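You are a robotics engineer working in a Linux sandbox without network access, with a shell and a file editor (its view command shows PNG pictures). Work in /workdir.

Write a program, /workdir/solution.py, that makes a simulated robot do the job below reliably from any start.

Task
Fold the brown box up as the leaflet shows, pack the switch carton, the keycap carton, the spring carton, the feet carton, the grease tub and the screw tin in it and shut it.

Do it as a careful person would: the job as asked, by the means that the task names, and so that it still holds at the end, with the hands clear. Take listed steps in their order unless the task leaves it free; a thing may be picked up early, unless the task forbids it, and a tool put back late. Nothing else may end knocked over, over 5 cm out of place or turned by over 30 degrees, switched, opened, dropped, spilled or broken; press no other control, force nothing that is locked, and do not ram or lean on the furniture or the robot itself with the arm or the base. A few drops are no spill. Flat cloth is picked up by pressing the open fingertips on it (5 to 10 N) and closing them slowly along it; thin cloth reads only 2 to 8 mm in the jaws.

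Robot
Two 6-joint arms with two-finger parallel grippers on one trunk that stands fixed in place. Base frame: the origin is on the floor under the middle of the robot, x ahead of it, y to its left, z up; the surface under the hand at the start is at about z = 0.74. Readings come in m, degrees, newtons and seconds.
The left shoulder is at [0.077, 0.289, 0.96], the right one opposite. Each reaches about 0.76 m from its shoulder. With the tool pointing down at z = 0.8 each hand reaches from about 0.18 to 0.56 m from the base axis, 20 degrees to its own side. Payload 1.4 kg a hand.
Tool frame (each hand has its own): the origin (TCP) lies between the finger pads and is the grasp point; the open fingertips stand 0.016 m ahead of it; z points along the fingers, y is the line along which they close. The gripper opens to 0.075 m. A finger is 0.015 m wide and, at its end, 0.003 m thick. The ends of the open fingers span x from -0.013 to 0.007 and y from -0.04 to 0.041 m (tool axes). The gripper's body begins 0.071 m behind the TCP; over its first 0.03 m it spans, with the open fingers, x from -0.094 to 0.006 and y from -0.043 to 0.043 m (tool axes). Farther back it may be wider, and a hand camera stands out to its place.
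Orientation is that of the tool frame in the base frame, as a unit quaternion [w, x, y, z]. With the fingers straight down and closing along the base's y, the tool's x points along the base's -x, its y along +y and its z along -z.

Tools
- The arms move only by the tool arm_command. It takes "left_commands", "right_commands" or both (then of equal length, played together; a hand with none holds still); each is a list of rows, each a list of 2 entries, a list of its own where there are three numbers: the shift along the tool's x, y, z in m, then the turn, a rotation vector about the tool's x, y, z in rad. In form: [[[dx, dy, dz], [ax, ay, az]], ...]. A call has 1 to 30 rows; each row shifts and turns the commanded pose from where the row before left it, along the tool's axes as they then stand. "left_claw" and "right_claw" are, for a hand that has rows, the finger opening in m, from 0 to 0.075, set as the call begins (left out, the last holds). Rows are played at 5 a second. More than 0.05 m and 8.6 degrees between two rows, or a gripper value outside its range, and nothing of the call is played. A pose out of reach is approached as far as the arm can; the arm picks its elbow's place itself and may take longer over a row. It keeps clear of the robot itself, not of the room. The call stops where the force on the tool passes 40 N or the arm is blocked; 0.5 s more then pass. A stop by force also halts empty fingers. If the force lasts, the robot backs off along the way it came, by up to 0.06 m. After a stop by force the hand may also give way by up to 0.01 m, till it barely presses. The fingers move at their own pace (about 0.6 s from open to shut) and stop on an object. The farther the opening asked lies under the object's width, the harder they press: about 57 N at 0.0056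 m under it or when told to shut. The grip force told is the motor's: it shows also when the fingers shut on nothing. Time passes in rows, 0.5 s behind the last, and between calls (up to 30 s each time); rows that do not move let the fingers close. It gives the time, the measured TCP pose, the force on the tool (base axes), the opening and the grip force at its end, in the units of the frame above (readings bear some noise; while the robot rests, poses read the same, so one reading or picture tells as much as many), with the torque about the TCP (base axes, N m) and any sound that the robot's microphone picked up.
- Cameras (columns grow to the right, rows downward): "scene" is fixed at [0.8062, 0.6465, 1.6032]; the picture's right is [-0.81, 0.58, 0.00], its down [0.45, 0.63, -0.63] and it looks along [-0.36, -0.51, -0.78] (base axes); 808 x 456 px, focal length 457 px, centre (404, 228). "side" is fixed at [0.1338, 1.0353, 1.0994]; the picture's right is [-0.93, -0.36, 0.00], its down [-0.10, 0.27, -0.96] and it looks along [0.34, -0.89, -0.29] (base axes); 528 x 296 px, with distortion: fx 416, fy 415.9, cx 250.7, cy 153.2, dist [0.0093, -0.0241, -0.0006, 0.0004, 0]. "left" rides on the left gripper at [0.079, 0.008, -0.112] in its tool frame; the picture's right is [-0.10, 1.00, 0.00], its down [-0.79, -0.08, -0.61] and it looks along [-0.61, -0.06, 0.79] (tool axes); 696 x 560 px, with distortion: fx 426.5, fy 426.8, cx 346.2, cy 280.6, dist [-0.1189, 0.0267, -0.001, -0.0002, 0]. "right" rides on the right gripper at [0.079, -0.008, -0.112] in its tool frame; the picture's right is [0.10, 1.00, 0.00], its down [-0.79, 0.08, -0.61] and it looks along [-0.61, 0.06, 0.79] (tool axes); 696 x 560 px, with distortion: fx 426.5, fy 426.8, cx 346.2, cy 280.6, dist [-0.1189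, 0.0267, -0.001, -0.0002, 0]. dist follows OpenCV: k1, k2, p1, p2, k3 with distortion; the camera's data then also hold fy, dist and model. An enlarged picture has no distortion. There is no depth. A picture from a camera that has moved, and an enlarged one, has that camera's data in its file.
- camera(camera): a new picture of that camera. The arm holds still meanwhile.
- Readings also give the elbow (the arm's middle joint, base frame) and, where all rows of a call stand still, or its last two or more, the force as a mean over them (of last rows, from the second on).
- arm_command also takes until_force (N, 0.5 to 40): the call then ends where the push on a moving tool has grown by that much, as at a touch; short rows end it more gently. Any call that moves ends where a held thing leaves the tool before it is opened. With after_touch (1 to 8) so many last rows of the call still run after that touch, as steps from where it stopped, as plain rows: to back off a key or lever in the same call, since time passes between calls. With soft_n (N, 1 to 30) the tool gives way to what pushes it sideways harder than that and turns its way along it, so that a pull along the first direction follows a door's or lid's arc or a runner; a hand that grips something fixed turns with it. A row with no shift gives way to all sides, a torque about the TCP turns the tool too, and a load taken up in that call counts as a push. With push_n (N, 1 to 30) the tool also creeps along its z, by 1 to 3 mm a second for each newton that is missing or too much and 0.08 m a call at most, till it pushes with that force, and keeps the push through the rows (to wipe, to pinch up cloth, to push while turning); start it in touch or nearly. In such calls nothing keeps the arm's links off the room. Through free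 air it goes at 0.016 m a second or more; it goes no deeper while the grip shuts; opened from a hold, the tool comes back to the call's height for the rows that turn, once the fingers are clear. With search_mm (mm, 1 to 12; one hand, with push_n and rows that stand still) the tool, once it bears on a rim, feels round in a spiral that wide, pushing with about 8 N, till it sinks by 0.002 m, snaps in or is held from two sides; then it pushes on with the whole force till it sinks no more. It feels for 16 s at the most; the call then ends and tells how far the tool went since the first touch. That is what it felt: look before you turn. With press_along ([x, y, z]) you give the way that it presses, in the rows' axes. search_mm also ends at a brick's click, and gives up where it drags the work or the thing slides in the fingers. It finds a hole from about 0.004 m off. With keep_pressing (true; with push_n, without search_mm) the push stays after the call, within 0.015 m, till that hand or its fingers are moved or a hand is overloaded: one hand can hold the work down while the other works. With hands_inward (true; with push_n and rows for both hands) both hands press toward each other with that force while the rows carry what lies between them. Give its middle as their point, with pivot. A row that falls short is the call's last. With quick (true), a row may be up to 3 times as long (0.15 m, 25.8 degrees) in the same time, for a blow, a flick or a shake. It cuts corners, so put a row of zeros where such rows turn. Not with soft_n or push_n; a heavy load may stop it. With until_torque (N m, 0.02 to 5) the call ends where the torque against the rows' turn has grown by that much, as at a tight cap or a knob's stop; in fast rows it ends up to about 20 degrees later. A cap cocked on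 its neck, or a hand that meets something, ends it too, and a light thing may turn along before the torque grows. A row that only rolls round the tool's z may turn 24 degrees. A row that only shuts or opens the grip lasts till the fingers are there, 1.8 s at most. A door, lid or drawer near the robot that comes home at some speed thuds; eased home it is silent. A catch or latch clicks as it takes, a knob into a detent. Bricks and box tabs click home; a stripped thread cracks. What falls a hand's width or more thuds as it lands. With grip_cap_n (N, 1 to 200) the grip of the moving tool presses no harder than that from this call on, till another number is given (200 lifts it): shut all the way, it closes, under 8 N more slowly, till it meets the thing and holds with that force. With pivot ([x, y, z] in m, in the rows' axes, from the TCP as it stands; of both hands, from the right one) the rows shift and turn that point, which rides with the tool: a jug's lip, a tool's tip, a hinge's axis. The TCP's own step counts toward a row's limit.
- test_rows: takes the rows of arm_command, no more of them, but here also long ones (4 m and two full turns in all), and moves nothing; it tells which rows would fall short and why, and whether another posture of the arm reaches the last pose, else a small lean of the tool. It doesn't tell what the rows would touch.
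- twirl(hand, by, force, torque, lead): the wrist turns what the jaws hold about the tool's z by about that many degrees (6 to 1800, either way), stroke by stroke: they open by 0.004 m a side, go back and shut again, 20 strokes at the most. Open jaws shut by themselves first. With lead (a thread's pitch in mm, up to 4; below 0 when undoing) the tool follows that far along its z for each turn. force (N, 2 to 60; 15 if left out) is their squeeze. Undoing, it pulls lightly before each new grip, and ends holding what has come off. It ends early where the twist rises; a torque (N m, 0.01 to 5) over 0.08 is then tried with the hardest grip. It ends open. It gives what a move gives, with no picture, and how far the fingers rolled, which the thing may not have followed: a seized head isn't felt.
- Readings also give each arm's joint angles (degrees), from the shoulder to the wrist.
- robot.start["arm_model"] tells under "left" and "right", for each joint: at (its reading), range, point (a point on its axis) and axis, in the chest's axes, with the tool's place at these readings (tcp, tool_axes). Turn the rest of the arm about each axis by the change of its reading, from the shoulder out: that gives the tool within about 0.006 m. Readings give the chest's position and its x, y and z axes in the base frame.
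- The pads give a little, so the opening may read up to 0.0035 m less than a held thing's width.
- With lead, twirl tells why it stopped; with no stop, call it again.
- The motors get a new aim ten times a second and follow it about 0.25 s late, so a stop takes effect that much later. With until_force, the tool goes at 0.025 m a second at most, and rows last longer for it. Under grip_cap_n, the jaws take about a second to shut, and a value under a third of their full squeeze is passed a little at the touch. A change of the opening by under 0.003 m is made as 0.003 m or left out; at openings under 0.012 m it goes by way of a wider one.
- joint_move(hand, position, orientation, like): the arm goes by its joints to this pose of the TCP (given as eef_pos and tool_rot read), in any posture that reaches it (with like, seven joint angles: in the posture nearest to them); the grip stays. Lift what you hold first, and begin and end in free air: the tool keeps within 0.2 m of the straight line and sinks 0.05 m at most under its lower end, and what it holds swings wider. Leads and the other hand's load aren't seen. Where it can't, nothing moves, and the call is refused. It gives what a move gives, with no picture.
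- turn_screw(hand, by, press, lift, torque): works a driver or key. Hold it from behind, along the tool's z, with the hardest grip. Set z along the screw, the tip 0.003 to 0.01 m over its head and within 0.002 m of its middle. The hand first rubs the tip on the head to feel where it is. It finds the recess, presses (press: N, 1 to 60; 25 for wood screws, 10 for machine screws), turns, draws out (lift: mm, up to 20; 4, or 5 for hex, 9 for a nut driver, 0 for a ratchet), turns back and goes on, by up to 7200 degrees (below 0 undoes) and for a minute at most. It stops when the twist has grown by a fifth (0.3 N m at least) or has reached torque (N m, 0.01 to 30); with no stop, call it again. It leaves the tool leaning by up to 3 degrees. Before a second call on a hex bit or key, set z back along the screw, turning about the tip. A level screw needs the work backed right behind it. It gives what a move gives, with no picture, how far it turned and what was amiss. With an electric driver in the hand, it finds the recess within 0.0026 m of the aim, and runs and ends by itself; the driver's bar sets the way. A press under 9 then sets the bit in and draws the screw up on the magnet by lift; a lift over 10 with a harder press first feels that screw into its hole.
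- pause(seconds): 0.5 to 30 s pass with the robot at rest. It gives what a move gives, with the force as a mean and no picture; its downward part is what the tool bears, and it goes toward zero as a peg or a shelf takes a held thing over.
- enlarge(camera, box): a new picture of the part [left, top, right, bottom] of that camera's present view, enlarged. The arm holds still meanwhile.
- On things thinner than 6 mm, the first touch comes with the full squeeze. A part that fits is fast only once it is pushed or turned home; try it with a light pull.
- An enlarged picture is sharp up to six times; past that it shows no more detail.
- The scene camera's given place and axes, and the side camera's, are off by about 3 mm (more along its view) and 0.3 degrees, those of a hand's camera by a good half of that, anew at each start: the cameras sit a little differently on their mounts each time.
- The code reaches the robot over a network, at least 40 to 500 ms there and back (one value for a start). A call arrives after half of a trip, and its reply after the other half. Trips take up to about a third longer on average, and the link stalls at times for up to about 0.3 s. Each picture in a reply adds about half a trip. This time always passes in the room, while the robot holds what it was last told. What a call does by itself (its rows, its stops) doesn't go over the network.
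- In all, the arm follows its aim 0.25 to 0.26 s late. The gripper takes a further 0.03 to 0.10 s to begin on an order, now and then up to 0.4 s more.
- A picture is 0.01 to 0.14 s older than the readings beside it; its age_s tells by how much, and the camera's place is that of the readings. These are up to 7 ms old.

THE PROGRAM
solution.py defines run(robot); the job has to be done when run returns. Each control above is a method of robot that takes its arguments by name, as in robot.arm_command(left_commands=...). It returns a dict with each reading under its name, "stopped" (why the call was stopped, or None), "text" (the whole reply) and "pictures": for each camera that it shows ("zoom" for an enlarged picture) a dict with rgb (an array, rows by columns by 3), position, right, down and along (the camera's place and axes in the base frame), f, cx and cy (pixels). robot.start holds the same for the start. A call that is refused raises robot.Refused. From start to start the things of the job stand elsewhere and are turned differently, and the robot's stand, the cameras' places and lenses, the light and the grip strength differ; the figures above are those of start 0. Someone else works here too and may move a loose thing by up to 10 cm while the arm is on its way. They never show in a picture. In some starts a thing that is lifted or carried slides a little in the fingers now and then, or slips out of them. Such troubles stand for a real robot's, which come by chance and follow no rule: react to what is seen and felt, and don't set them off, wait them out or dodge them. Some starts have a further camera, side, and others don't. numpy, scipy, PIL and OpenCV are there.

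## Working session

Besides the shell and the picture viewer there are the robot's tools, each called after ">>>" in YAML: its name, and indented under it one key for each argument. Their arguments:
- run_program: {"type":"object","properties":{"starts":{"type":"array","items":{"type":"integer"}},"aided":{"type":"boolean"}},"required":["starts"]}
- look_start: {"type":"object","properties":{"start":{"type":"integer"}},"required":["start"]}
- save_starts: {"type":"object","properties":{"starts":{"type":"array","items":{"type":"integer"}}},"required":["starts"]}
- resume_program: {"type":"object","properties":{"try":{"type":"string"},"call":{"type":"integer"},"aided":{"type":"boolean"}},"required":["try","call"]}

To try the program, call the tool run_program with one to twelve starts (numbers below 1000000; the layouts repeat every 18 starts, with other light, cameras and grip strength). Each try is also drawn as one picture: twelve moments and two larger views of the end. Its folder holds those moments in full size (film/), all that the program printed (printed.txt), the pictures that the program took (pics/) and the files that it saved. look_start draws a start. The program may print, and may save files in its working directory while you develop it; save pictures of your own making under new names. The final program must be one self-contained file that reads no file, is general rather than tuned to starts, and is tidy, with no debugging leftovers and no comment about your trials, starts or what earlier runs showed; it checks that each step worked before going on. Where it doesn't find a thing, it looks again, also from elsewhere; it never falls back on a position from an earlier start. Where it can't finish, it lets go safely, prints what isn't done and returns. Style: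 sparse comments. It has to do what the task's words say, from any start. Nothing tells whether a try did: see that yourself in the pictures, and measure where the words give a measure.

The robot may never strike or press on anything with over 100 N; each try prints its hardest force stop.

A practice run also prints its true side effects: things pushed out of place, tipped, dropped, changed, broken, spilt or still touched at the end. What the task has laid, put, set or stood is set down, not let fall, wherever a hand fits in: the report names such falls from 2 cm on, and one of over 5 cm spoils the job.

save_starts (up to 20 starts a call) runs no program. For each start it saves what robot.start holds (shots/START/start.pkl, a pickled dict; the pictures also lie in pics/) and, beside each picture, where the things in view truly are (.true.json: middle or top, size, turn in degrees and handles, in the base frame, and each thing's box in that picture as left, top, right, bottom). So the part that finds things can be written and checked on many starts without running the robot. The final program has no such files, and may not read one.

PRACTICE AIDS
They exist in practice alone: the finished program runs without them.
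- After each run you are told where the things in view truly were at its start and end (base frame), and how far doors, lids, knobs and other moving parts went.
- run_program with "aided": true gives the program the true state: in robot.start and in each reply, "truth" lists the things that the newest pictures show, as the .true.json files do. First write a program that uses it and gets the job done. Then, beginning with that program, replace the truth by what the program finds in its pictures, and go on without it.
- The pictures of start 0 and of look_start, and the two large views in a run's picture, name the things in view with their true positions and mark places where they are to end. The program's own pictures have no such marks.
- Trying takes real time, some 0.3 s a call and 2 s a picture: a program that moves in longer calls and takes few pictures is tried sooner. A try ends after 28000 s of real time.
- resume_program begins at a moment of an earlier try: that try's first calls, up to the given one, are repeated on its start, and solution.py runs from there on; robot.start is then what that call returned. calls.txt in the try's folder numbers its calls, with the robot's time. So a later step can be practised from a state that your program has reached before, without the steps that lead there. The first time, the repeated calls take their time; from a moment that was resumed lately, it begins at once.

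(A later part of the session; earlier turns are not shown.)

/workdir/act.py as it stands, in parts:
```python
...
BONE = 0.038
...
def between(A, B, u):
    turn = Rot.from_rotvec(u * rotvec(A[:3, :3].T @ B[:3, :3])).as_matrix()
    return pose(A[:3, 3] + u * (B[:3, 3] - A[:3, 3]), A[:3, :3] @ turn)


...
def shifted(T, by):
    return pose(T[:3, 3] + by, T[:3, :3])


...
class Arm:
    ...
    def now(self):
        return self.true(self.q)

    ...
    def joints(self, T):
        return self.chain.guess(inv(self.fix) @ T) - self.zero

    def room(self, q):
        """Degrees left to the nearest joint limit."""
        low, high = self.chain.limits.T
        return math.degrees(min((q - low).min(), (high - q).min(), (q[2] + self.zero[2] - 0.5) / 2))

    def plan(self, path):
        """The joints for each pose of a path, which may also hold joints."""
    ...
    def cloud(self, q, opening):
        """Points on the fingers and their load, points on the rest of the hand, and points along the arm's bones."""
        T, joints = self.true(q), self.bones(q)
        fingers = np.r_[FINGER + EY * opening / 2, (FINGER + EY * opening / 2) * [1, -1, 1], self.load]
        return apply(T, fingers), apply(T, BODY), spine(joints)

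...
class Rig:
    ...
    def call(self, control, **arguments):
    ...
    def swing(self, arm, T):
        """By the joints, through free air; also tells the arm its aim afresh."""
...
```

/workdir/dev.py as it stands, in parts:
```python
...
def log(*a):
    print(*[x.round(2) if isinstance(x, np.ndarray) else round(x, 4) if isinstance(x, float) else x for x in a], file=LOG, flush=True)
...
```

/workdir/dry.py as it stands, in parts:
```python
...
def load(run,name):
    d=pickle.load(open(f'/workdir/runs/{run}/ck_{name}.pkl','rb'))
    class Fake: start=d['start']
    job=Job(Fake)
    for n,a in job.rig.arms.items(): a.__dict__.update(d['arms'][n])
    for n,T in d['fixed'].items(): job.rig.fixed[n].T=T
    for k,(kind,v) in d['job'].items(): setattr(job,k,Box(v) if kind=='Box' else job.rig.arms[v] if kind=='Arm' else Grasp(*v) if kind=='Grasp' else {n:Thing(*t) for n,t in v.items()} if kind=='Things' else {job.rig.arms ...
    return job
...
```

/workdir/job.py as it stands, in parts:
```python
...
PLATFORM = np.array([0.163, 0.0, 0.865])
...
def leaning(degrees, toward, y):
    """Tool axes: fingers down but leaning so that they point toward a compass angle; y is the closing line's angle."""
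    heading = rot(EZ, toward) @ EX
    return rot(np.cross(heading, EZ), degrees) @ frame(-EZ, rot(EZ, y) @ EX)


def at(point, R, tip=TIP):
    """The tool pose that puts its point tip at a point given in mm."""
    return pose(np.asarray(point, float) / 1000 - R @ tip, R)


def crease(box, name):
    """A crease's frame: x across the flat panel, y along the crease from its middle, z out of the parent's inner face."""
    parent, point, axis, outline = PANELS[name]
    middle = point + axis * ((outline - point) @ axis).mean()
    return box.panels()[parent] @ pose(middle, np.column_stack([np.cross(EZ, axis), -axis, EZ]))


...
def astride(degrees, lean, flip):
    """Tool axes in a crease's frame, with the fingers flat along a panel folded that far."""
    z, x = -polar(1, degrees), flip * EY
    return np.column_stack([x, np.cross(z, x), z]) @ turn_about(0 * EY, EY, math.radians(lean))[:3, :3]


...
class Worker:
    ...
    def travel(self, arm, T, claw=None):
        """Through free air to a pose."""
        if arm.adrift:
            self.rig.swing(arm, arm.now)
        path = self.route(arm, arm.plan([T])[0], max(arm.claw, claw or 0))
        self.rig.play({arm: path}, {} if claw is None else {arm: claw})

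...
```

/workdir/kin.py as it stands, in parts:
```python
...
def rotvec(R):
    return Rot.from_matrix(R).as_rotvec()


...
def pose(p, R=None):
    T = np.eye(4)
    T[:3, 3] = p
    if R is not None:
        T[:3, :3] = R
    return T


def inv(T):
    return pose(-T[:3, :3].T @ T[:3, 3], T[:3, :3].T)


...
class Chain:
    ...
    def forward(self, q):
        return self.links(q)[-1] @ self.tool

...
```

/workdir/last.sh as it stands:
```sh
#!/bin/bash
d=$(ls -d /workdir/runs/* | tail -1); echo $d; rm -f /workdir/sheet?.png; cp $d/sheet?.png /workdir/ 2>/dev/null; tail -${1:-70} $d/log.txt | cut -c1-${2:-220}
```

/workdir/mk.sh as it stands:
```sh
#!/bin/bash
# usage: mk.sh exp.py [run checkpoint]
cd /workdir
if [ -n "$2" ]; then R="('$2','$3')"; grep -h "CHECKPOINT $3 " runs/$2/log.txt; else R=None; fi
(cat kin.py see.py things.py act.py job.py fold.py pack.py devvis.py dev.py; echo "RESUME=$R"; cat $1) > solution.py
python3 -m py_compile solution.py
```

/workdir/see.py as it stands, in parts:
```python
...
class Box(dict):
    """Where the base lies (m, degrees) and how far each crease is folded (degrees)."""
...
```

```bash
cd /workdir && sed -n '/^def edge_points/,$p' see.py
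```

```text
def edge_points(box):
    """The cut edges' middle line, direction and face normal in the room."""
    frames = np.array([T for T in map(box.panels().get, NAMES)])[EDGE_PANEL]
    R = frames[:, :3, :3]
    return (np.einsum("nij,nj->ni", R, EDGE_POINT) + frames[:, :3, 3],
            np.einsum("nij,nj->ni", R, EDGE_ALONG), R[:, :, 2])


def unblocked(box, eye, points, own):
    """Whether no other panel stands between the eye and each point."""
    clear = np.ones(len(points), bool)
    frames = box.panels()
    for i, name in enumerate(NAMES):
        T = inv(frames[name])
        e, p = apply(T, eye), apply(T, points)
        with np.errstate(divide="ignore", invalid="ignore"):
            t = (e[2] - np.sign(e[2]) * CARD / 2) / (e[2] - p[:, 2])
        behind = (t > 0) & (t < 1) & (np.abs(p[:, 2] - np.sign(e[2]) * CARD / 2) > 0.0008) & (own != i)
        clear &= ~(behind & _within(PANELS[name][3], e + np.nan_to_num(t)[:, None] * (p - e), -0.0015))
    return clear


def seen_edges(view, box, T, panels=None):
    """The edges of the faces turned to the camera: index, side of the card, pixel, normal out of the face."""
    points, along, normal = edge_points(box)
    ray = T[:3, 3] - points
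    facing = (ray * normal).sum(1) / np.linalg.norm(ray, axis=1)
    side = np.sign(facing)
    points = points + normal * side[:, None] * CARD / 2
    uv = view.pixels(points, T)
    tangent = view.pixels(points + 0.001 * along, T) - uv
    length = np.linalg.norm(tangent, axis=1)
    out = np.c_[-tangent[:, 1], tangent[:, 0]] * (side / np.maximum(length, 1e-6))[:, None]
    depth = -ray @ T[:3, 2]
    ok = (np.abs(facing) > 0.02) & (depth > 0.03) & (length * depth > 0.00025 * view.f[0]) & view.shows(uv)
    if panels is not None:
        ok &= np.isin(EDGE_PANEL, [NAMES.index(name) for name in panels])
    ok[ok] = unblocked(box, T[:3, 3], points[ok], EDGE_PANEL[ok])
    return np.flatnonzero(ok), side[ok], uv[ok], out[ok]


def profiles(view, uv, out, reach):
    """Step in log brightness across each edge, at offsets -reach..reach pixels along its normal."""
    steps = np.arange(-reach - 1, reach + 1.01, 0.5)
    tangent = np.c_[-out[:, 1], out[:, 0]]
    grid = uv[:, None, None] + steps[None, :, None, None] * out[:, None, None] \
        + np.array([-2.0, 0, 2.0])[None, None, :, None] * tangent[:, None, None]
    light = view.sample(view.light, grid).mean(2)
    return steps[2:-2], light[:, :-4] - light[:, 4:]


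def nudge(T, d, about):
    """T moved by d[:3] and turned by the rotation vector d[3:] round a point."""
    R = Rot.from_rotvec(d[3:]).as_matrix()
    return pose(about + d[:3] - R @ about, R) @ T


def adjust(views, model, count, reaches, panels=None):
    """Fits count unknowns of spread 1 so that the box's edges meet those in the pictures.

    model(x) gives the box and each view's camera frame. Returns x and, per view and
    panel, how many edge samples were found and how many were in sight."""
    x = np.zeros(count)
    for reach in reaches:
        box, cameras = model(x)
        matches = []
        for view, T in zip(views, cameras):
            index, side, uv, out = seen_edges(view, box, T, panels)
            shift, weight = find_steps(view, uv, out, reach, lambda step: np.maximum(step, -0.6 * step))
            matches.append((index, side, uv + shift[:, None] * out, out, weight))

        def misses(x):
            box, cameras = model(x)
            points, _, normal = edge_points(box)
            return np.concatenate([
                ((view.pixels(points[index] + normal[index] * side[:, None] * CARD / 2, T) - uv) * out).sum(1)
                for view, T, (index, side, uv, out, _) in zip(views, cameras, matches)])

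        x = robust_step(misses, x, np.concatenate([m[4] for m in matches]), reach)
    miss = np.split(np.abs(misses(x)), np.cumsum([len(m[0]) for m in matches])[:-1])
    report = np.array([[np.bincount(EDGE_PANEL[m[0]], w, len(NAMES)) for w in ((d < 1.3) * m[4], None)]
                       for m, d in zip(matches, miss)])
    for view, T in zip(views, model(x)[1]):
        view.T = T
    return x, report


def find_steps(view, uv, out, reach, strength_of):
    """How far along out the best brightness step lies from each pixel, and how clear it is."""
    if len(uv) == 0:
        return np.zeros(0), np.zeros(0)
    offsets, step = profiles(view, uv, out, reach)
    strength = strength_of(step.mean(2))
    best = (np.minimum(strength, 0.25 + 0.2 * strength) * np.exp(-0.5 * (offsets / reach) ** 2)).argmax(1)
    best = np.clip(best, 1, len(offsets) - 2)
    a, b, c = (strength[np.arange(len(best)), best + k] for k in (-1, 0, 1))
    shift = offsets[best] + 0.5 * np.clip((a - c) / np.minimum(2 * (a - 2 * b + c), -1e-6), -1, 1)
    return shift, np.clip((b - 0.02) / 0.08, 0, 1) * (b >= 0.97 * np.maximum(a, c))


def robust_step(misses, x, weights, reach):
    miss = misses(x)
    J = np.column_stack([(misses(x + 1e-3 * e) - miss) / 1e-3 for e in np.eye(len(x))])
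    dx = np.zeros(len(x))
    for width in np.geomspace(reach, max(0.25 * reach, 0.6), 6):
        w = weights / (1 + ((miss + J @ dx) / width) ** 2) ** 2 / (1 + width) ** 2
        dx = -np.linalg.solve(J.T @ (w[:, None] * J) + np.eye(len(x)), J.T @ (w * miss) + x)
    return x + dx


def fit(views, box, free, loose, reaches=(8, 5, 3, 2, 2), panels=None):
    """Fits the box's values named in free (name: spread) and the cameras.

    loose gives for each view None or (spread in m, spread in degrees, the point it turns about)."""
    keys = list(free)
    movers = [i for i, spread in enumerate(loose) if spread is not None]
    scale = np.r_[[free[k] for k in keys],
                  [v for i in movers for v in [loose[i][0]] * 3 + [math.radians(loose[i][1])] * 3]]
    starts = [view.T for view in views]

    def model(x):
        v = x * scale
        cameras = list(starts)
        for n, i in enumerate(movers):
            cameras[i] = nudge(starts[i], v[len(keys) + 6 * n:][:6], loose[i][2])
        return box.but({k: box[k] + d for k, d in zip(keys, v)}), cameras

    x, report = adjust(views, model, len(scale), reaches, panels)
    return model(x)[0], report


def tally(report, names=NAMES):
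    """How many of these panels' edge samples were found, and how many were in sight."""
    return report.reshape(-1, 2, len(NAMES))[:, :, [NAMES.index(n) for n in names]].sum((0, 2))


def share(report, names=NAMES):
    found, sought = tally(report, names)
    return found / max(sought, 1)


def merit(report):
    return report[:, 0].sum() - 0.45 * report[:, 1].sum()


def best_fit(views, boxes, free, loose, reaches, panels=None):
    """Of the fits begun at each of these boxes, the one whose edges show best; later ones must be clearly better."""
    starts, best = [view.T for view in views], None
    for box in boxes:
        for view, T in zip(views, starts):
            view.T = T
        box, report = fit(views, box, free, loose, reaches, panels)
        if best is None or merit(report) > merit(best[1]) + 1.5:
            best = box, report, [view.T for view in views]
    for view, T in zip(views, best[2]):
        view.T = T
    return best[:2]


def offspring(name):
    return [other for other in NAMES if name in lineage(other)]


def fit_folds(views, box, free, loose):
    """Fits the box; a crease whose spread in free is 8 degrees or more is sought over three times that."""
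    unsure = [name for name in NAMES if free.get(name, 0) >= 8]
    starts = [view.T for view in views]
    for i, name in enumerate(unsure):
        shown = [panel for panel in NAMES if not set(unsure[i + 1:]) & set(lineage(panel)) or panel in offspring(name)]
        turns = sorted(np.arange(-3, 3.1, 0.75) * free[name], key=abs)
        box = best_fit(views, [box.but({name: box[name] + by}) for by in turns],
                       {key: min(spread, 4) for key, spread in free.items() if key in PLACE or key in shown}, loose, (12, 7, 4, 2), shown)[0]
        for view, T in zip(views, starts):
            view.T = T
    return fit(views, box, {key: min(spread, 4) for key, spread in free.items()}, loose, (12, 8, 5, 3, 2, 2))


def lineage(name):
    return [name] + lineage(PANELS[name][0]) if name else []


def edge_maps(view, blur, grey=None):
    """For 12 directions, how sharply the picture darkens that way."""
    grey = view.light.mean(2) if grey is None else grey
    gx, gy = (cv2.Sobel(grey, cv2.CV_32F, *d) / 4 for d in ((1, 0), (0, 1)))
    size = np.hypot(gx, gy) + 1e-6
    strong = np.clip((size - 0.03) / 0.12, 0, 1) * (view.hidden == 0)
    maps = []
    for a in np.radians(np.arange(0, 360, 30)):
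        m = strong * np.clip(-(gx * math.cos(a) + gy * math.sin(a)) / size, 0, 1) ** 6
        k = 2 * int(blur) + 1
        maps.append(cv2.GaussianBlur(cv2.dilate(m.astype(np.float32), np.ones((k, k))), (0, 0), 0.5 + blur / 2))
    return np.array(maps)


def map_score(view, maps, uv, out):
    """Sum of the edge maps at pixels uv (..., n, 2) whose outward normals are out."""
    way = np.round(np.arctan2(out[..., 1], out[..., 0]) / math.radians(30)).astype(int) % 12
    ij = np.round(uv).astype(int)
    inside = ((ij >= 0) & (ij < view.size)).all(-1)
    ij = np.clip(ij, 0, view.size - 1)
    return (maps[way, ij[..., 1], ij[..., 0]] * inside).sum(-1)


def seek_camera(view, box, pixels=60, degrees=6):
    """Turns the camera to where the box's edges best meet the picture's."""
    index, side, uv, out = seen_edges(view, box, view.T)
    if len(index) < 10:
        return
    points = edge_points(box)[0][index]
    maps = edge_maps(view, 3)
    step = 4 / view.f[0]
    pans = np.arange(-(pixels // 4), pixels // 4 + 1) * step
    best = (-1, None)
    for roll in np.radians(np.arange(-degrees, degrees + 0.1, 1.5)):
        def turned(a, b):
            return view.T @ pose([0, 0, 0], Rot.from_rotvec([a, b, roll]).as_matrix())
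        base = view.pixels(points, turned(0, 0))
        da, db = ((view.pixels(points, turned(*d)) - base) / 0.02 for d in ((0.02, 0), (0, 0.02)))
        score = map_score(view, maps, base + pans[:, None, None, None] * da + pans[None, :, None, None] * db, out)
        i, j = np.unravel_index(score.argmax(), score.shape)
        if score[i, j] > best[0]:
            best = (score[i, j], turned(pans[i], pans[j]))
    view.T = best[1]


def seek_box(view, box, span=0.16, degrees=45):
    """The place near the given one at which the box's edges best meet the picture's."""
    for step, turn, blur in ((0.007, 2.0, 2), (0.002, 0.6, 0)):
        maps = edge_maps(view, blur)
        shifts = np.arange(-span, span + 1e-6, step)
        shifts = np.array([(a, b, 0) for a in shifts for b in shifts])
        best = (-1, None)
        for yaw in box["yaw"] + np.arange(-degrees, degrees + 0.01, turn):
            turned = box.but(yaw=yaw)
            points, along, normal = edge_points(turned)
            side = np.sign(((view.T[:3, 3] - points) * normal).sum(1))
            points = points + normal * side[:, None] * CARD / 2
            keep = np.flatnonzero(unblocked(turned, view.T[:3, 3], points, EDGE_PANEL))[::2]
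            points, along, side = points[keep], along[keep], side[keep]
            tangent = view.pixels(points + 0.001 * along) - view.pixels(points)
            out = np.c_[-tangent[:, 1], tangent[:, 0]] * side[:, None]
            score = map_score(view, maps, view.pixels(points + shifts[:, None]), out)
            if score.max() > best[0]:
                dx, dy, _ = shifts[score.argmax()]
                best = (score.max(), turned.but(x=box["x"] + dx, y=box["y"] + dy))
        box, span, degrees = best[1], 1.5 * step, 1.5 * turn
    return box


def finger_outline(opening):
    """Samples of the fingers' outline as a hand camera sees it: point, direction, outward side."""
    points, along, sides = [], [], []
    outer = [(-50, 23), (-42, 19.8), (-32, 15.5), (-22, 11.4), (-14, 7.8), (-8, 6.4), (0, 5), (8, 3.6), (14, 2.5)]
    inner = [(14, -5.1), (8, -10.4), (0, -17.5), (-8, -23), (-16, -28.7), (-24, -33.5), (-32, -38.6)]
    half = opening * 500
    for s in (-1, 1):
        for line in ([(6.5, s * (half + t), z) for z, t in outer], [(x, s * half, z) for z, x in inner],
                     [(4, s * half, 14.3), (-4.1, s * half, 14.3)], [(6.5, s * (half + 2.2), 14.3), (6.5, s * (half + 0.8), 14.3)]):
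            line = np.array(line) / 1000
            for a, b in zip(line[:-1], line[1:]):
                for u in (0.25, 0.75):
                    points.append(a + u * (b - a)), along.append(unit(b - a)), sides.append(s)
    return np.array(points), np.array(along), np.array(sides)


def fit_mount(views, mount, opening):
    """The hand camera's true frame in the tool's, from where its pictures show the open fingers."""
    points, along, sides = finger_outline(opening)

    def camera(x):
        return nudge(mount, np.r_[x[:3] * 0.0018, x[3:] * 0.002], mount[:3, 3])

    x = np.zeros(6)
    for reach in (14, 10, 6, 4, 2, 2):
        uv = views[0].pixels(points, camera(x))
        tangent = views[0].pixels(points + 0.001 * along, camera(x)) - uv
        out = np.c_[-tangent[:, 1], tangent[:, 0]] * (sides / np.linalg.norm(tangent, axis=1))[:, None]
        found = [find_steps(view, uv, out, reach, lambda step: -step - 0.06) for view in views]

        def misses(x):
            moved = ((views[0].pixels(points, camera(x)) - uv) * out).sum(1)
            return np.concatenate([moved - shift for shift, _ in found])

        x = robust_step(misses, x, 4 * np.concatenate([weight for _, weight in found]) / len(views), 2 * reach)
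    return camera(x)
```

```bash
cd /workdir && cat > p1.py <<'E'
def experiment(job):
    rig, arm = job.rig, job.left
    T0 = pose([0.3, 0.22, 0.85], leaning(0, 0, 90))
    job.travel(arm, T0)
    before = arm.now
    for d in (1, -1):
        r = rig.call('arm_command', left_commands=[[[-0.04 * d, 0, 0], [0, 0, 0]]] * 8)
        log(arm.now[:3, 3], before[:3, 3])
    rig.swing(arm, T0)
    rng = np.random.default_rng(0); out = []
    while len(out) < 260:
        box = Box(x=0.385 + rng.normal() * 0.01, y=rng.uniform(0.18, 0.25), yaw=rng.uniform(-28, 30))
        T = crease(box, 'near') @ at((rng.uniform(10, 40), rng.uniform(-60, 60), rng.uniform(-10, 70)), astride(rng.uniform(55, 95), rng.uniform(-25, 35), rng.choice([1, -1])))
        q = arm.joints(T)
        if arm.room(q) < 3: continue
        fingers, body, bones = arm.cloud(q, 0.05)
        g = min((np.r_[fingers, body] - PLATFORM)[:, [0, 2]].max(1).min(), cKDTree(bones[:12]).query(body)[0].min() - BONE - 0.008)
        if not -0.02 < g < 0.03: continue
        q = arm.plan([T])[0]; aim = arm.chain.forward(q); lifted = shifted(aim, np.array([0.08, 0, 0.05]))
        rows = []; cur = arm.told
        for P in (between(cur, lifted, 0.5), lifted, aim):
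            d = inv(cur) @ P; rows.append([d[:3, 3].tolist(), rotvec(d[:3, :3]).tolist()]); cur = P
        r = rig.robot.test_rows(left_commands=rows)
        out.append((q, T, r['text']))
    pickle.dump(out, open('probe.pkl', 'wb'))
E
./mk.sh p1.py 063_start13 0
```

```text
CHECKPOINT 0 call 29
```

>>> resume_program:
  try: "063_start13"
  call: 29

```text
start 13: the program ran to its end; ended at 95 s after 264 calls; force stops 0; side effects: none; picture: runs/064_start13/film.png
truly, at the start (base frame, m): brown box middle [0.488, 0.189, 0.741], turned 4.0 degrees; switch carton middle [0.353, -0.103, 0.762], turned -83.0 degrees; brown box inside top [0.488, 0.191, 0.743], turned 4.0 degrees; keycap carton middle [0.457, -0.171, 0.763], turned -83.0 degrees; spring carton middle [0.541, -0.08, 0.761], turned -83.0 degrees; feet carton middle [0.363, -0.182, 0.761], turned -83.0 degrees; grease tub middle [0.447, -0.091, 0.762], turned -83.0 degrees; screw tin middle [0.551, -0.159, 0.761], turned -83.0 degrees; brown box left side middle [0.36, 0.18, 0.741], turned to 0.0 degrees (shut 90.0, open 0.0); brown box left front ear middle [0.368, 0.073, 0.741], turned to -0.0 degrees (shut 90.0, open 0.0); brown box left back ear middle [0.353, 0.288, 0.741], turned to 0.0 degrees (shut 90.0, open 0.0); brown box front wall middle [0.495, 0.081, 0.741], turned to -0.0 degrees (shut 90.0, open 0.0); brown box wall top middle [0.498, 0.051, 0.741], turned to -0.0 degrees (shut 90.0, open 0.0); brown box inner wall middle [0.5, 0.022, 0.741], turned to -0.0 degrees (shut 90.0, open 0.0); brown box back wall middle [0.481, 0.297, 0.741], turned to -0.0 degrees (shut 90.0, open 0.0); brown box left lid wing middle [0.356, 0.395, 0.741], turned to 0.0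 degrees (shut 90.0, open 0.0)
truly, at the end (base frame, m): brown box middle [0.488, 0.189, 0.741], turned 4.0 degrees; switch carton middle [0.353, -0.103, 0.762], turned -83.0 degrees; brown box inside top [0.488, 0.191, 0.743], turned 4.0 degrees; keycap carton middle [0.457, -0.171, 0.763], turned -83.0 degrees; spring carton middle [0.541, -0.08, 0.761], turned -83.0 degrees; feet carton middle [0.363, -0.182, 0.761], turned -83.0 degrees; grease tub middle [0.447, -0.091, 0.762], turned -83.0 degrees; screw tin middle [0.551, -0.159, 0.761], turned -83.0 degrees; brown box left side middle [0.36, 0.18, 0.741], turned to 0.0 degrees (shut 90.0, open 0.0); brown box left back ear middle [0.353, 0.288, 0.741], turned to 0.0 degrees (shut 90.0, open 0.0); brown box left front ear middle [0.368, 0.073, 0.741], turned to -0.0 degrees (shut 90.0, open 0.0); brown box left lid wing middle [0.356, 0.395, 0.741], turned to 0.0 degrees (shut 90.0, open 0.0); brown box back wall middle [0.481, 0.297, 0.741], turned to -0.0 degrees (shut 90.0, open 0.0); brown box front wall middle [0.495, 0.081, 0.741], turned to -0.0 degrees (shut 90.0, open 0.0); spare parts board middle [0.452, -0.131, 0.746], turned -83.0 degrees; brown box lid middle [0.473, 0.4, 0.741], turned to 0.0 degrees (shut 90.0, open 0.0)
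truly, parts that move: brown box left side turns from 90 (shut) to 0 (open) degrees: 0 at the start, 0 to 0 on the way, 0 at the end; brown box left front ear turns from 90 (shut) to 0 (open) degrees: -0 at the start, -0 to -0 on the way, -0 at the end; brown box left back ear turns from 90 (shut) to 0 (open) degrees: 0 at the start, 0 to 0 on the way, 0 at the end; brown box front wall turns from 90 (shut) to 0 (open) degrees: -0 at the start, -0 to -0 on the way, -0 at the end; brown box wall top turns from 90 (shut) to 0 (open) degrees: -0 at the start, -0 to -0 on the way, -0 at the end; brown box inner wall turns from 90 (shut) to 0 (open) degrees: -0 at the start, -0 to -0 on the way, -0 at the end; brown box back wall turns from 90 (shut) to 0 (open) degrees: -0 at the start, -0 to -0 on the way, -0 at the end; brown box left lid wing turns from 90 (shut) to 0 (open) degrees: 0 at the start, 0 to 0 on the way, 0 at the end
```

```bash
cd /workdir && ./last.sh 10 420; python3 - <<'E'
import pickle,glob,re,collections
o=pickle.load(open(sorted(glob.glob('/workdir/runs/*/probe.pkl'))[-1],'rb'))
c=collections.Counter(re.sub(r'[\d.]+','#',t)[:230] for _,_,t in o)
for k,v in c.most_common(6): print(v,k)
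E
```

```text
/workdir/runs/064_start13
   TEXT 31 left hand out of reach, approached as far as the arm can: row 6 (row 6: joint 4 at its end (1 is at the shoulder); short by 0.008 m and 0.0 degrees)
[0.53 0.23 0.84] [0.3  0.22 0.85]
[0.21 0.21 0.85] [0.3  0.22 0.85]
206 every row is in reach
15 left hand would fall short: row # (row #: the arm would meet the robot's body; short by # m and # degrees; no clear posture reaches the last pose from here; it does with the tool turned by [-#, #, -#] degrees about the base axes)
14 left hand would fall short: row # (row #: the arm would meet the robot's body; short by # m and # degrees; no clear posture reaches the last pose from here; it does with the tool turned by [#, #, #] degrees about the base axes)
11 left hand would fall short: row # (row #: the arm would meet the robot's body; short by # m and # degrees; no clear posture reaches the last pose from here; it does with the tool turned by [#, #, -#] degrees about the base axes)
9 left hand would fall short: row # (row #: the arm would meet the robot's body; short by # m and # degrees; no clear posture reaches the last pose from here; it does with the tool turned by [-#, #, #] degrees about the base axes)
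3 left hand would fall short: row # (row #: the arm would meet the robot's body; short by # m and # degrees; another posture of the arm reaches the last pose)
```

```bash
cd /workdir && wc -l kin.py see.py things.py act.py job.py fold.py pack.py && cat kin.py act.py
```

```text
   132 kin.py
   449 see.py
   135 things.py
   303 act.py
   367 job.py
   622 fold.py
   234 pack.py
  2242 total
import contextlib
import functools
import itertools
import math

import cv2
import numpy as np
from scipy.optimize import least_squares
from scipy.spatial import ConvexHull, cKDTree
from scipy.spatial.transform import Rotation as Rot

np.set_printoptions(precision=4, suppress=True, linewidth=160)
EX, EY, EZ = np.eye(3)
OTHER = {"left": "right", "right": "left"}


def unit(v):
    v = np.asarray(v, float)
    return v / np.linalg.norm(v)


def rot(axis, degrees):
    return Rot.from_rotvec(unit(axis) * math.radians(degrees)).as_matrix()


def rotvec(R):
    return Rot.from_matrix(R).as_rotvec()


def from_quat(q):
    return Rot.from_quat([q[1], q[2], q[3], q[0]]).as_matrix()


def to_quat(R):
    x, y, z, w = Rot.from_matrix(R).as_quat()
    return [float(w), float(x), float(y), float(z)]


def pose(p, R=None):
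    T = np.eye(4)
    T[:3, 3] = p
    if R is not None:
        T[:3, :3] = R
    return T


def inv(T):
    return pose(-T[:3, :3].T @ T[:3, 3], T[:3, :3].T)


def apply(T, p):
    return np.asarray(p, float) @ T[:3, :3].T + T[:3, 3]


def frame(z, y):
    z = unit(z)
    y = unit(np.asarray(y, float) - np.dot(y, z) * z)
    return np.column_stack([np.cross(y, z), y, z])


def turn_about(point, axis, angle):
    k = np.array([[0, -axis[2], axis[1]], [axis[2], 0, -axis[0]], [-axis[1], axis[0], 0]])
    R = np.eye(3) + math.sin(angle) * k + (1 - math.cos(angle)) * k @ k
    return pose(point - R @ point, R)


class Chain:
    """One arm's kinematics, in the base frame."""

    def __init__(self, model, chest):
        use = [0, 1, 3, 4, 5, 6]
        self.at = np.radians(model["at"])[use]
        self.limits = np.radians(model["range"])[use]
        self.points = apply(chest, np.array(model["point"])[use])
        self.axes = np.array([unit(chest[:3, :3] @ model["axis"][j]) for j in use])
        self.tool = chest @ pose(model["tcp"], Rot.from_matrix(np.array(model["tool_axes"]).T).as_matrix())
        square = np.radians([0, 0, 90, 0, 90, 0])
        links = self.links(square)
        p = [apply(T, point) for T, point in zip(links, self.points)]
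        self.signs = np.sign([links[j][:3, :3] @ self.axes[j] @ e for j, e in ((0, EZ), (4, EZ), (5, EX))])
        self.square = self.forward(square)
        self.wrist = apply(inv(self.square), [p[4][0], p[5][1], p[5][2]])
        self.knee = apply(inv(links[2]), [p[2][0], p[3][1], p[3][2]])
        self.motor = apply(inv(links[3]), apply(self.square, self.wrist) + 0.065 * EZ)
        self.bones = [complex(*d[[2, 0]]) for d in (p[1] - p[0], p[2] - p[1], p[3] - p[2], (p[4] - p[3]) * EX)]

    def links(self, q):
        T, out = np.eye(4), []
        for point, axis, angle in zip(self.points, self.axes, q - self.at):
            T = T @ turn_about(point, axis, angle)
            out.append(T)
        return out

    def forward(self, q):
        return self.links(q)[-1] @ self.tool

    def jacobian(self, q):
        links = self.links(q)
        T = links[-1] @ self.tool
        J = np.zeros((6, 6))
        for j, L in enumerate(links):
            axis = L[:3, :3] @ self.axes[j]
            J[:3, j] = np.cross(axis, T[:3, 3] - apply(L, self.points[j]))
            J[3:, j] = axis
        return T, J

    def guess(self, goal):
        """The joints for a tool pose, their ranges aside; out of reach, the elbow comes out straight."""
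        d = apply(goal, self.wrist) - self.points[0]
        heading = math.atan2(d[1], d[0])
        R = turn_about(0 * EZ, EZ, -heading)[:3, :3] @ goal[:3, :3]
        aside, pitch = math.asin(np.clip(R[1, 2], -1, 1)), math.atan2(-R[2, 2], R[0, 2])
        pitch += 2 * math.pi * (pitch < -math.pi / 2)
        roll = (turn_about(0 * EZ, EY, pitch) @ turn_about(0 * EZ, EZ, aside))[:3, :3].T @ R @ self.square[:3, :3].T
        neck, upper, fore, hand = self.bones
        span = complex(d[2], math.hypot(d[0], d[1])) - neck - hand * np.exp(1j * pitch)
        cosine = (abs(span) ** 2 - abs(upper) ** 2 - abs(fore) ** 2) / (2 * abs(upper * fore))
        elbow = math.acos(np.clip(cosine, -1, 1)) - np.angle(fore / upper)
        shoulder = np.angle(span / (upper + fore * np.exp(1j * elbow)))
        first, fifth, sixth = self.signs * [heading, aside, math.atan2(roll[2, 1], roll[1, 1])]
        return np.array([first, shoulder, elbow + math.pi / 2, pitch - shoulder - elbow, fifth + math.pi / 2, sixth])

    def solve(self, goal, q):
        w = np.array([1, 1, 1, 0.2, 0.2, 0.2])
        for _ in range(8):
            T, J = self.jacobian(q)
            e = w * np.r_[goal[:3, 3] - T[:3, 3], rotvec(goal[:3, :3] @ T[:3, :3].T)]
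            if np.linalg.norm(e) < 2e-5:
                break
            J = w[:, None] * J
            q = q + np.clip(np.linalg.solve(J.T @ J + 1e-5 * np.eye(6), J.T @ e), -0.1, 0.1)
        return q


# ---------------------------------------------------------------- the arms

STIFFNESS = np.array([80.0, 80, 80, 10, 10, 10])
OPEN = 0.075
TIP = np.array([0.0, 0.0, 0.0155])


def surface(solids, step=0.009):
    points = []
    for corners in solids:
        for a, b, c in corners[ConvexHull(corners).simplices]:
            n = math.ceil(max(map(np.linalg.norm, (a - b, b - c, c - a))) / step)
            points += [a + (i * (b - a) + j * (c - a)) / n for i in range(n + 1) for j in range(n + 1 - i)]
    points = np.array(points)
    return points[np.unique(np.round(points / step), axis=0, return_index=True)[1]]


CAMERA = block((-0.02, 0.105), (-0.02, 0.02), (-0.14, -0.105))
BODY = surface(hand_solids(0)[:2] + [CAMERA], 0.012)
FINGER = surface(hand_solids(0)[5:], 0.006)
BONE = 0.038


class Trouble(Exception):
    """A step did not work."""


class NoWay(Trouble):
    """No hand gets at something."""


def between(A, B, u):
    turn = Rot.from_rotvec(u * rotvec(A[:3, :3].T @ B[:3, :3])).as_matrix()
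    return pose(A[:3, 3] + u * (B[:3, 3] - A[:3, 3]), A[:3, :3] @ turn)


def line(A, B, step=0.03, degrees=7.0):
    """Poses from A (left out) to B, one a row."""
    angle = math.degrees(np.linalg.norm(rotvec(A[:3, :3].T @ B[:3, :3])))
    n = max(1, math.ceil(np.linalg.norm(B[:3, 3] - A[:3, 3]) / step), math.ceil(angle / degrees))
    return [between(A, B, (i + 1) / n) for i in range(n)]


def shifted(T, by):
    return pose(T[:3, 3] + by, T[:3, :3])


def spine(joints):
    return np.concatenate([np.linspace(a, b, n, endpoint=False) for a, b, n in zip(joints, joints[1:], (2, 10, 2, 10, 3, 2))] + [joints[-1:]])


class Arm:
    """One arm: what it reads, what it was told, and how its true pose differs from both."""

    def __init__(self, name, start):
        self.name = name
        self.chain = Chain(start["arm_model"][name], pose(start["chest position"], np.array(start["chest axes"]).T))
        self.zero = np.zeros(6)
        self.fix = np.eye(4)
        self.claw = OPEN
        self.adrift = False
        self.load = np.zeros((0, 3))
        self.update(start)
        self.mount = inv(self.chain.forward(self.q)) @ View(start["pictures"][name]).told
        self.restart()

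    def update(self, reply):
        told = pose(reply[self.name + "_eef_pos"], from_quat(reply[self.name + "_tool_rot"]))
        self.q = self.chain.solve(told, np.radians(reply[self.name + "_joint angles"])[[0, 1, 3, 4, 5, 6]])
        self.opening = reply[self.name + "_opening"]
        self.force = np.array(reply[self.name + "_contact_force"])

    def restart(self, q=None):
        self.want = (self.q if q is None else q).copy()
        self.lead = np.zeros(6)
        self.push, self.contact = np.zeros(3), TIP
        self.told = self.chain.forward(self.want)

    def true(self, q):
        return self.fix @ self.chain.forward(q + self.zero)

    @property
    def now(self):
        return self.true(self.q)

    @property
    def goal(self):
        return self.true(self.want)

    def joints(self, T):
        return self.chain.guess(inv(self.fix) @ T) - self.zero

    def room(self, q):
        """Degrees left to the nearest joint limit."""
        low, high = self.chain.limits.T
        return math.degrees(min((q - low).min(), (high - q).min(), (q[2] + self.zero[2] - 0.5) / 2))

    def plan(self, path):
        """The joints for each pose of a path, which may also hold joints."""
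        out = []
        for T in path:
            if T.ndim == 1:
                out.append(T)
                continue
            q = self.joints(T)
            if self.room(q) < 0.5:
                raise Trouble(f"the {self.name} hand can't reach {np.round(T[:3, 3], 3)}")
            out.append(self.chain.solve(inv(self.fix) @ T, q + self.zero) - self.zero)
        return out

    def lag(self):
        """How far each joint trails its aim; the shoulder's friction grows with the reach."""
        wrist = apply(self.chain.links(self.want)[3], self.chain.points[3])
        reach = np.linalg.norm((wrist - self.chain.points[0])[:2])
        return np.radians([0.22, np.interp(reach, [0.22, 0.48], [0.35, 1.05]), 0.5, 0.4, 0.38, 0.42])

    def aim(self):
        """The pose to command: the wanted joints, led by their lag and bent by the wanted push."""
        T, J = self.chain.jacobian(self.want + self.zero)
        torque = J.T @ np.r_[self.push, np.cross(T[:3, :3] @ self.contact, self.push)]
        return self.chain.forward(np.clip(self.want + self.lead + torque / STIFFNESS, *(self.chain.limits + [0.01, -0.01]).T))

    def give(self, way):
        """How far the touching point gives for each newton along a way."""
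        T, J = self.chain.jacobian(self.want + self.zero)
        J = J[:3] + np.cross(J[3:].T, T[:3, :3] @ self.contact).T
        return J / STIFFNESS @ J.T @ way

    def missing(self, way):
        """The push along a way that would make up for how far the touching point trails its goal."""
        return way @ (apply(self.goal, self.contact) - apply(self.now, self.contact)) / (way @ self.give(way))

    def bow(self):
        """How far the aim lies from the wanted pose."""
        return np.linalg.norm(self.aim()[:3, 3] - self.chain.forward(self.want)[:3, 3])

    def advance(self, q, push):
        lag = self.lag()
        self.lead = np.clip(self.lead + 2 * (q - self.want), -lag, lag)
        self.want, self.push = q, np.array(push, float)
        return self.aim()

    def bones(self, q):
        """The arm's middle line, from its foot to the wrist's motor."""
        chain, links = self.chain, self.chain.links(q + self.zero)
        points = (0, chain.points[0]), (1, chain.points[1]), (2, chain.points[2]), (2, chain.knee), (3, chain.points[3]), \
            (5, apply(chain.tool, chain.wrist)), (3, chain.motor)
        return apply(self.fix, [apply(links[j], point) for j, point in points])

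    def solids(self, q):
        ball, joints = block(*[(-0.04, 0.04)] * 3), self.bones(q)
        return [apply(self.true(q), part) for part in hand_solids(self.opening, 0.006) + [CAMERA]] + [
            np.r_[a + ball, b + ball] for a, b in zip(joints[:-1], joints[1:])]

    def cloud(self, q, opening):
        """Points on the fingers and their load, points on the rest of the hand, and points along the arm's bones."""
        T, joints = self.true(q), self.bones(q)
        fingers = np.r_[FINGER + EY * opening / 2, (FINGER + EY * opening / 2) * [1, -1, 1], self.load]
        return apply(T, fingers), apply(T, BODY), spine(joints)

    def hull(self, poses=None):
        """What the arm takes up now, or at all these poses."""
        postures = [self.q] if poses is None else map(self.joints, poses)
        fingers, body, bones = map(np.concatenate, zip(*[self.cloud(q, self.claw) for q in postures]))
        return [(cKDTree(np.r_[fingers[::4], body]), 0.0), (cKDTree(bones), BONE)]


class Rig:
    """Moves both arms by true poses and takes pictures."""

    def __init__(self, robot):
        self.robot = robot
        self.arms = {name: Arm(name, robot.start) for name in OTHER}
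        self.left, self.right = self.arms["left"], self.arms["right"]
        self.fixed = {name: View(picture) for name, picture in robot.start["pictures"].items() if name not in OTHER}
        self.reply, self.clicks = None, 0

    def call(self, control, **arguments):
        try:
            reply = getattr(self.robot, control)(**arguments)
        except self.robot.Refused as refusal:
            for arm in self.arms.values():
                arm.restart()
                arm.adrift = True
            raise Trouble(f"a call was refused: {refusal}") from refusal
        if "left_eef_pos" in reply:
            self.reply = reply
            self.clicks += sum(line.count("click") for line in reply["text"].splitlines() if line.startswith("heard"))
            for arm in self.arms.values():
                arm.update(reply)
        return reply

    def send(self, aims, claws, **options):
        """Plays commanded poses, a list for each moving arm."""
        rows = {arm: [] for arm in aims}
        for poses in zip(*aims.values()):
            n = max(len(line(arm.told, T, 0.048, 8.3)) for arm, T in zip(aims, poses))
            for arm, T in zip(aims, poses):
                for step in [between(arm.told, T, (i + 1) / n) for i in range(n)]:
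                    d = inv(arm.told) @ step
                    rows[arm].append([d[:3, 3].tolist(), rotvec(d[:3, :3]).tolist()])
                    arm.told = step
        for arm, claw in claws.items():
            arm.claw = claw
        for i in range(0, len(next(iter(rows.values()))), 30):
            arguments = {arm.name + "_commands": rows[arm][i:i + 30] for arm in rows}
            if i == 0:
                arguments.update({arm.name + "_claw": float(claw) for arm, claw in claws.items()})
            reply = self.call("arm_command", **arguments, **options)
            if reply["stopped"] or "out of reach" in reply["text"]:
                for arm in rows:
                    arm.restart()
                    arm.adrift = True
                raise Trouble(f"a move was stopped: {reply['stopped'] or 'out of reach'}")

    def play(self, paths, claws=None, pushes=None, **options):
        """Follows a list of true poses with each arm in paths, a pose a row.

        pushes gives an arm's force on the work: one to ramp to, or one for each row."""
        claws, pushes = claws or {}, pushes or {}
        plans = {arm: arm.plan(path) for arm, path in paths.items()}
        plans.update({arm: [arm.want] for arm in list(claws) + list(pushes) if arm not in plans})
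        n = max(map(len, plans.values()))
        for arm, plan in plans.items():
            push = np.array(pushes.get(arm, arm.push), float)
            push = list(np.linspace(arm.push, push, len(plan) + 1)[1:] if push.ndim == 1 else push)
            plans[arm] = list(zip(plan + plan[-1:] * (n - len(plan)), push + push[-1:] * (n - len(push))))
        aims = {arm: [] for arm in plans}
        for i in range(n):
            for arm, plan in plans.items():
                aims[arm].append(arm.advance(*plan[i]))
            # A long call whose aim lies far beyond the touch would count as a blocked arm.
            if i == n - 1 or any(len(aims[arm]) > 1 and arm.bow() > 0.048 for arm in plans):
                self.send(aims, claws, **options)
                aims, claws = {arm: [] for arm in plans}, {}

    def move(self, arm, *goals, step=0.03, degrees=7.0, claw=None, push=None, **options):
        path = [arm.goal]
        for T in goals:
            path += line(path[-1], T, step, degrees)
        self.play({arm: path[1:]}, {} if claw is None else {arm: claw}, {} if push is None else {arm: push}, **options)

    def press(self, arm, push, rows=2):
        self.play({arm: [arm.goal] * rows}, pushes={arm: push})

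    def track(self, arm, T, ways, claw=None, share=0.0):
        """One step against the card's spring; along each of ways (direction, least, most) the push grows by what was missing.

        The other hand pushes back with a share of that."""
        push = sum(way * np.clip(way @ arm.push + 0.6 * arm.missing(way), least, most) for way, least, most in ways)
        other, pushes = self.arms[OTHER[arm.name]], {arm: push}
        if share:
            pushes[other] = np.r_[-share * push[:2], other.push[2]]
        self.play({arm: [T]}, {} if claw is None else {arm: claw}, pushes)

    def grip(self, arm, claw, rows=3, **options):
        self.send({arm: [arm.told] * rows}, {arm: claw}, **options)

    def settle(self, arm, within=0.0008, tries=4):
        """In free air: works off what the joints' friction has left."""
        for _ in range(tries):
            if np.linalg.norm(apply(arm.now, arm.contact) - apply(arm.goal, arm.contact)) < within:
                break
            miss = arm.want - arm.q
            way = np.sign(miss) * (np.abs(miss) > 0.001)
            held = (arm.lead + miss) * way
            arm.lead = np.where(way == 0, arm.lead, way * np.maximum(held, 0.6 * arm.lag()))
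            self.send({arm: [arm.aim()] * 2}, {})

    def swing(self, arm, T):
        """By the joints, through free air; also tells the arm its aim afresh."""
        q = arm.plan([T])[0]
        aim = arm.chain.forward(q)
        self.call("joint_move", hand=arm.name, position=aim[:3, 3].tolist(), orientation=to_quat(aim[:3, :3]),
                  like=np.degrees(np.insert(q, 2, 0)).tolist())
        arm.restart(q)
        arm.adrift = False

    def picture(self, name, around=None, size=None):
        """A new view; of a fixed camera enlarged to size (m) round a point, if given."""
        if name in self.arms:
            arm = self.arms[name]
            view = View(self.call("camera", camera=name)["pictures"][name], arm.now @ arm.mount)
            view.q = arm.q
            view.hide([apply(arm.now, part) for part in hand_solids(arm.opening, 0.002)])
            other = self.arms[OTHER[name]]
            view.hide(other.solids(other.q))
            return view
        whole = self.fixed[name]
        if around is None:
            view = View(self.call("camera", camera=name)["pictures"][name], whole.T)
        else:
            half = 0.5 * size * whole.f[0] / np.linalg.norm(around - whole.T[:3, 3]) * whole.size / whole.size[1]
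            half = np.minimum(half, whole.size / 2 - 1)
            middle = np.clip(whole.pixels(around), half, whole.size - half)
            reply = self.call("enlarge", camera=name, box=[int(v) for v in np.r_[middle - half, middle + half]])
            view = View(reply["pictures"]["zoom"])
            view.T = whole.T @ inv(whole.told) @ view.told
        for arm in self.arms.values():
            view.hide(arm.solids(arm.q))
        return view
```

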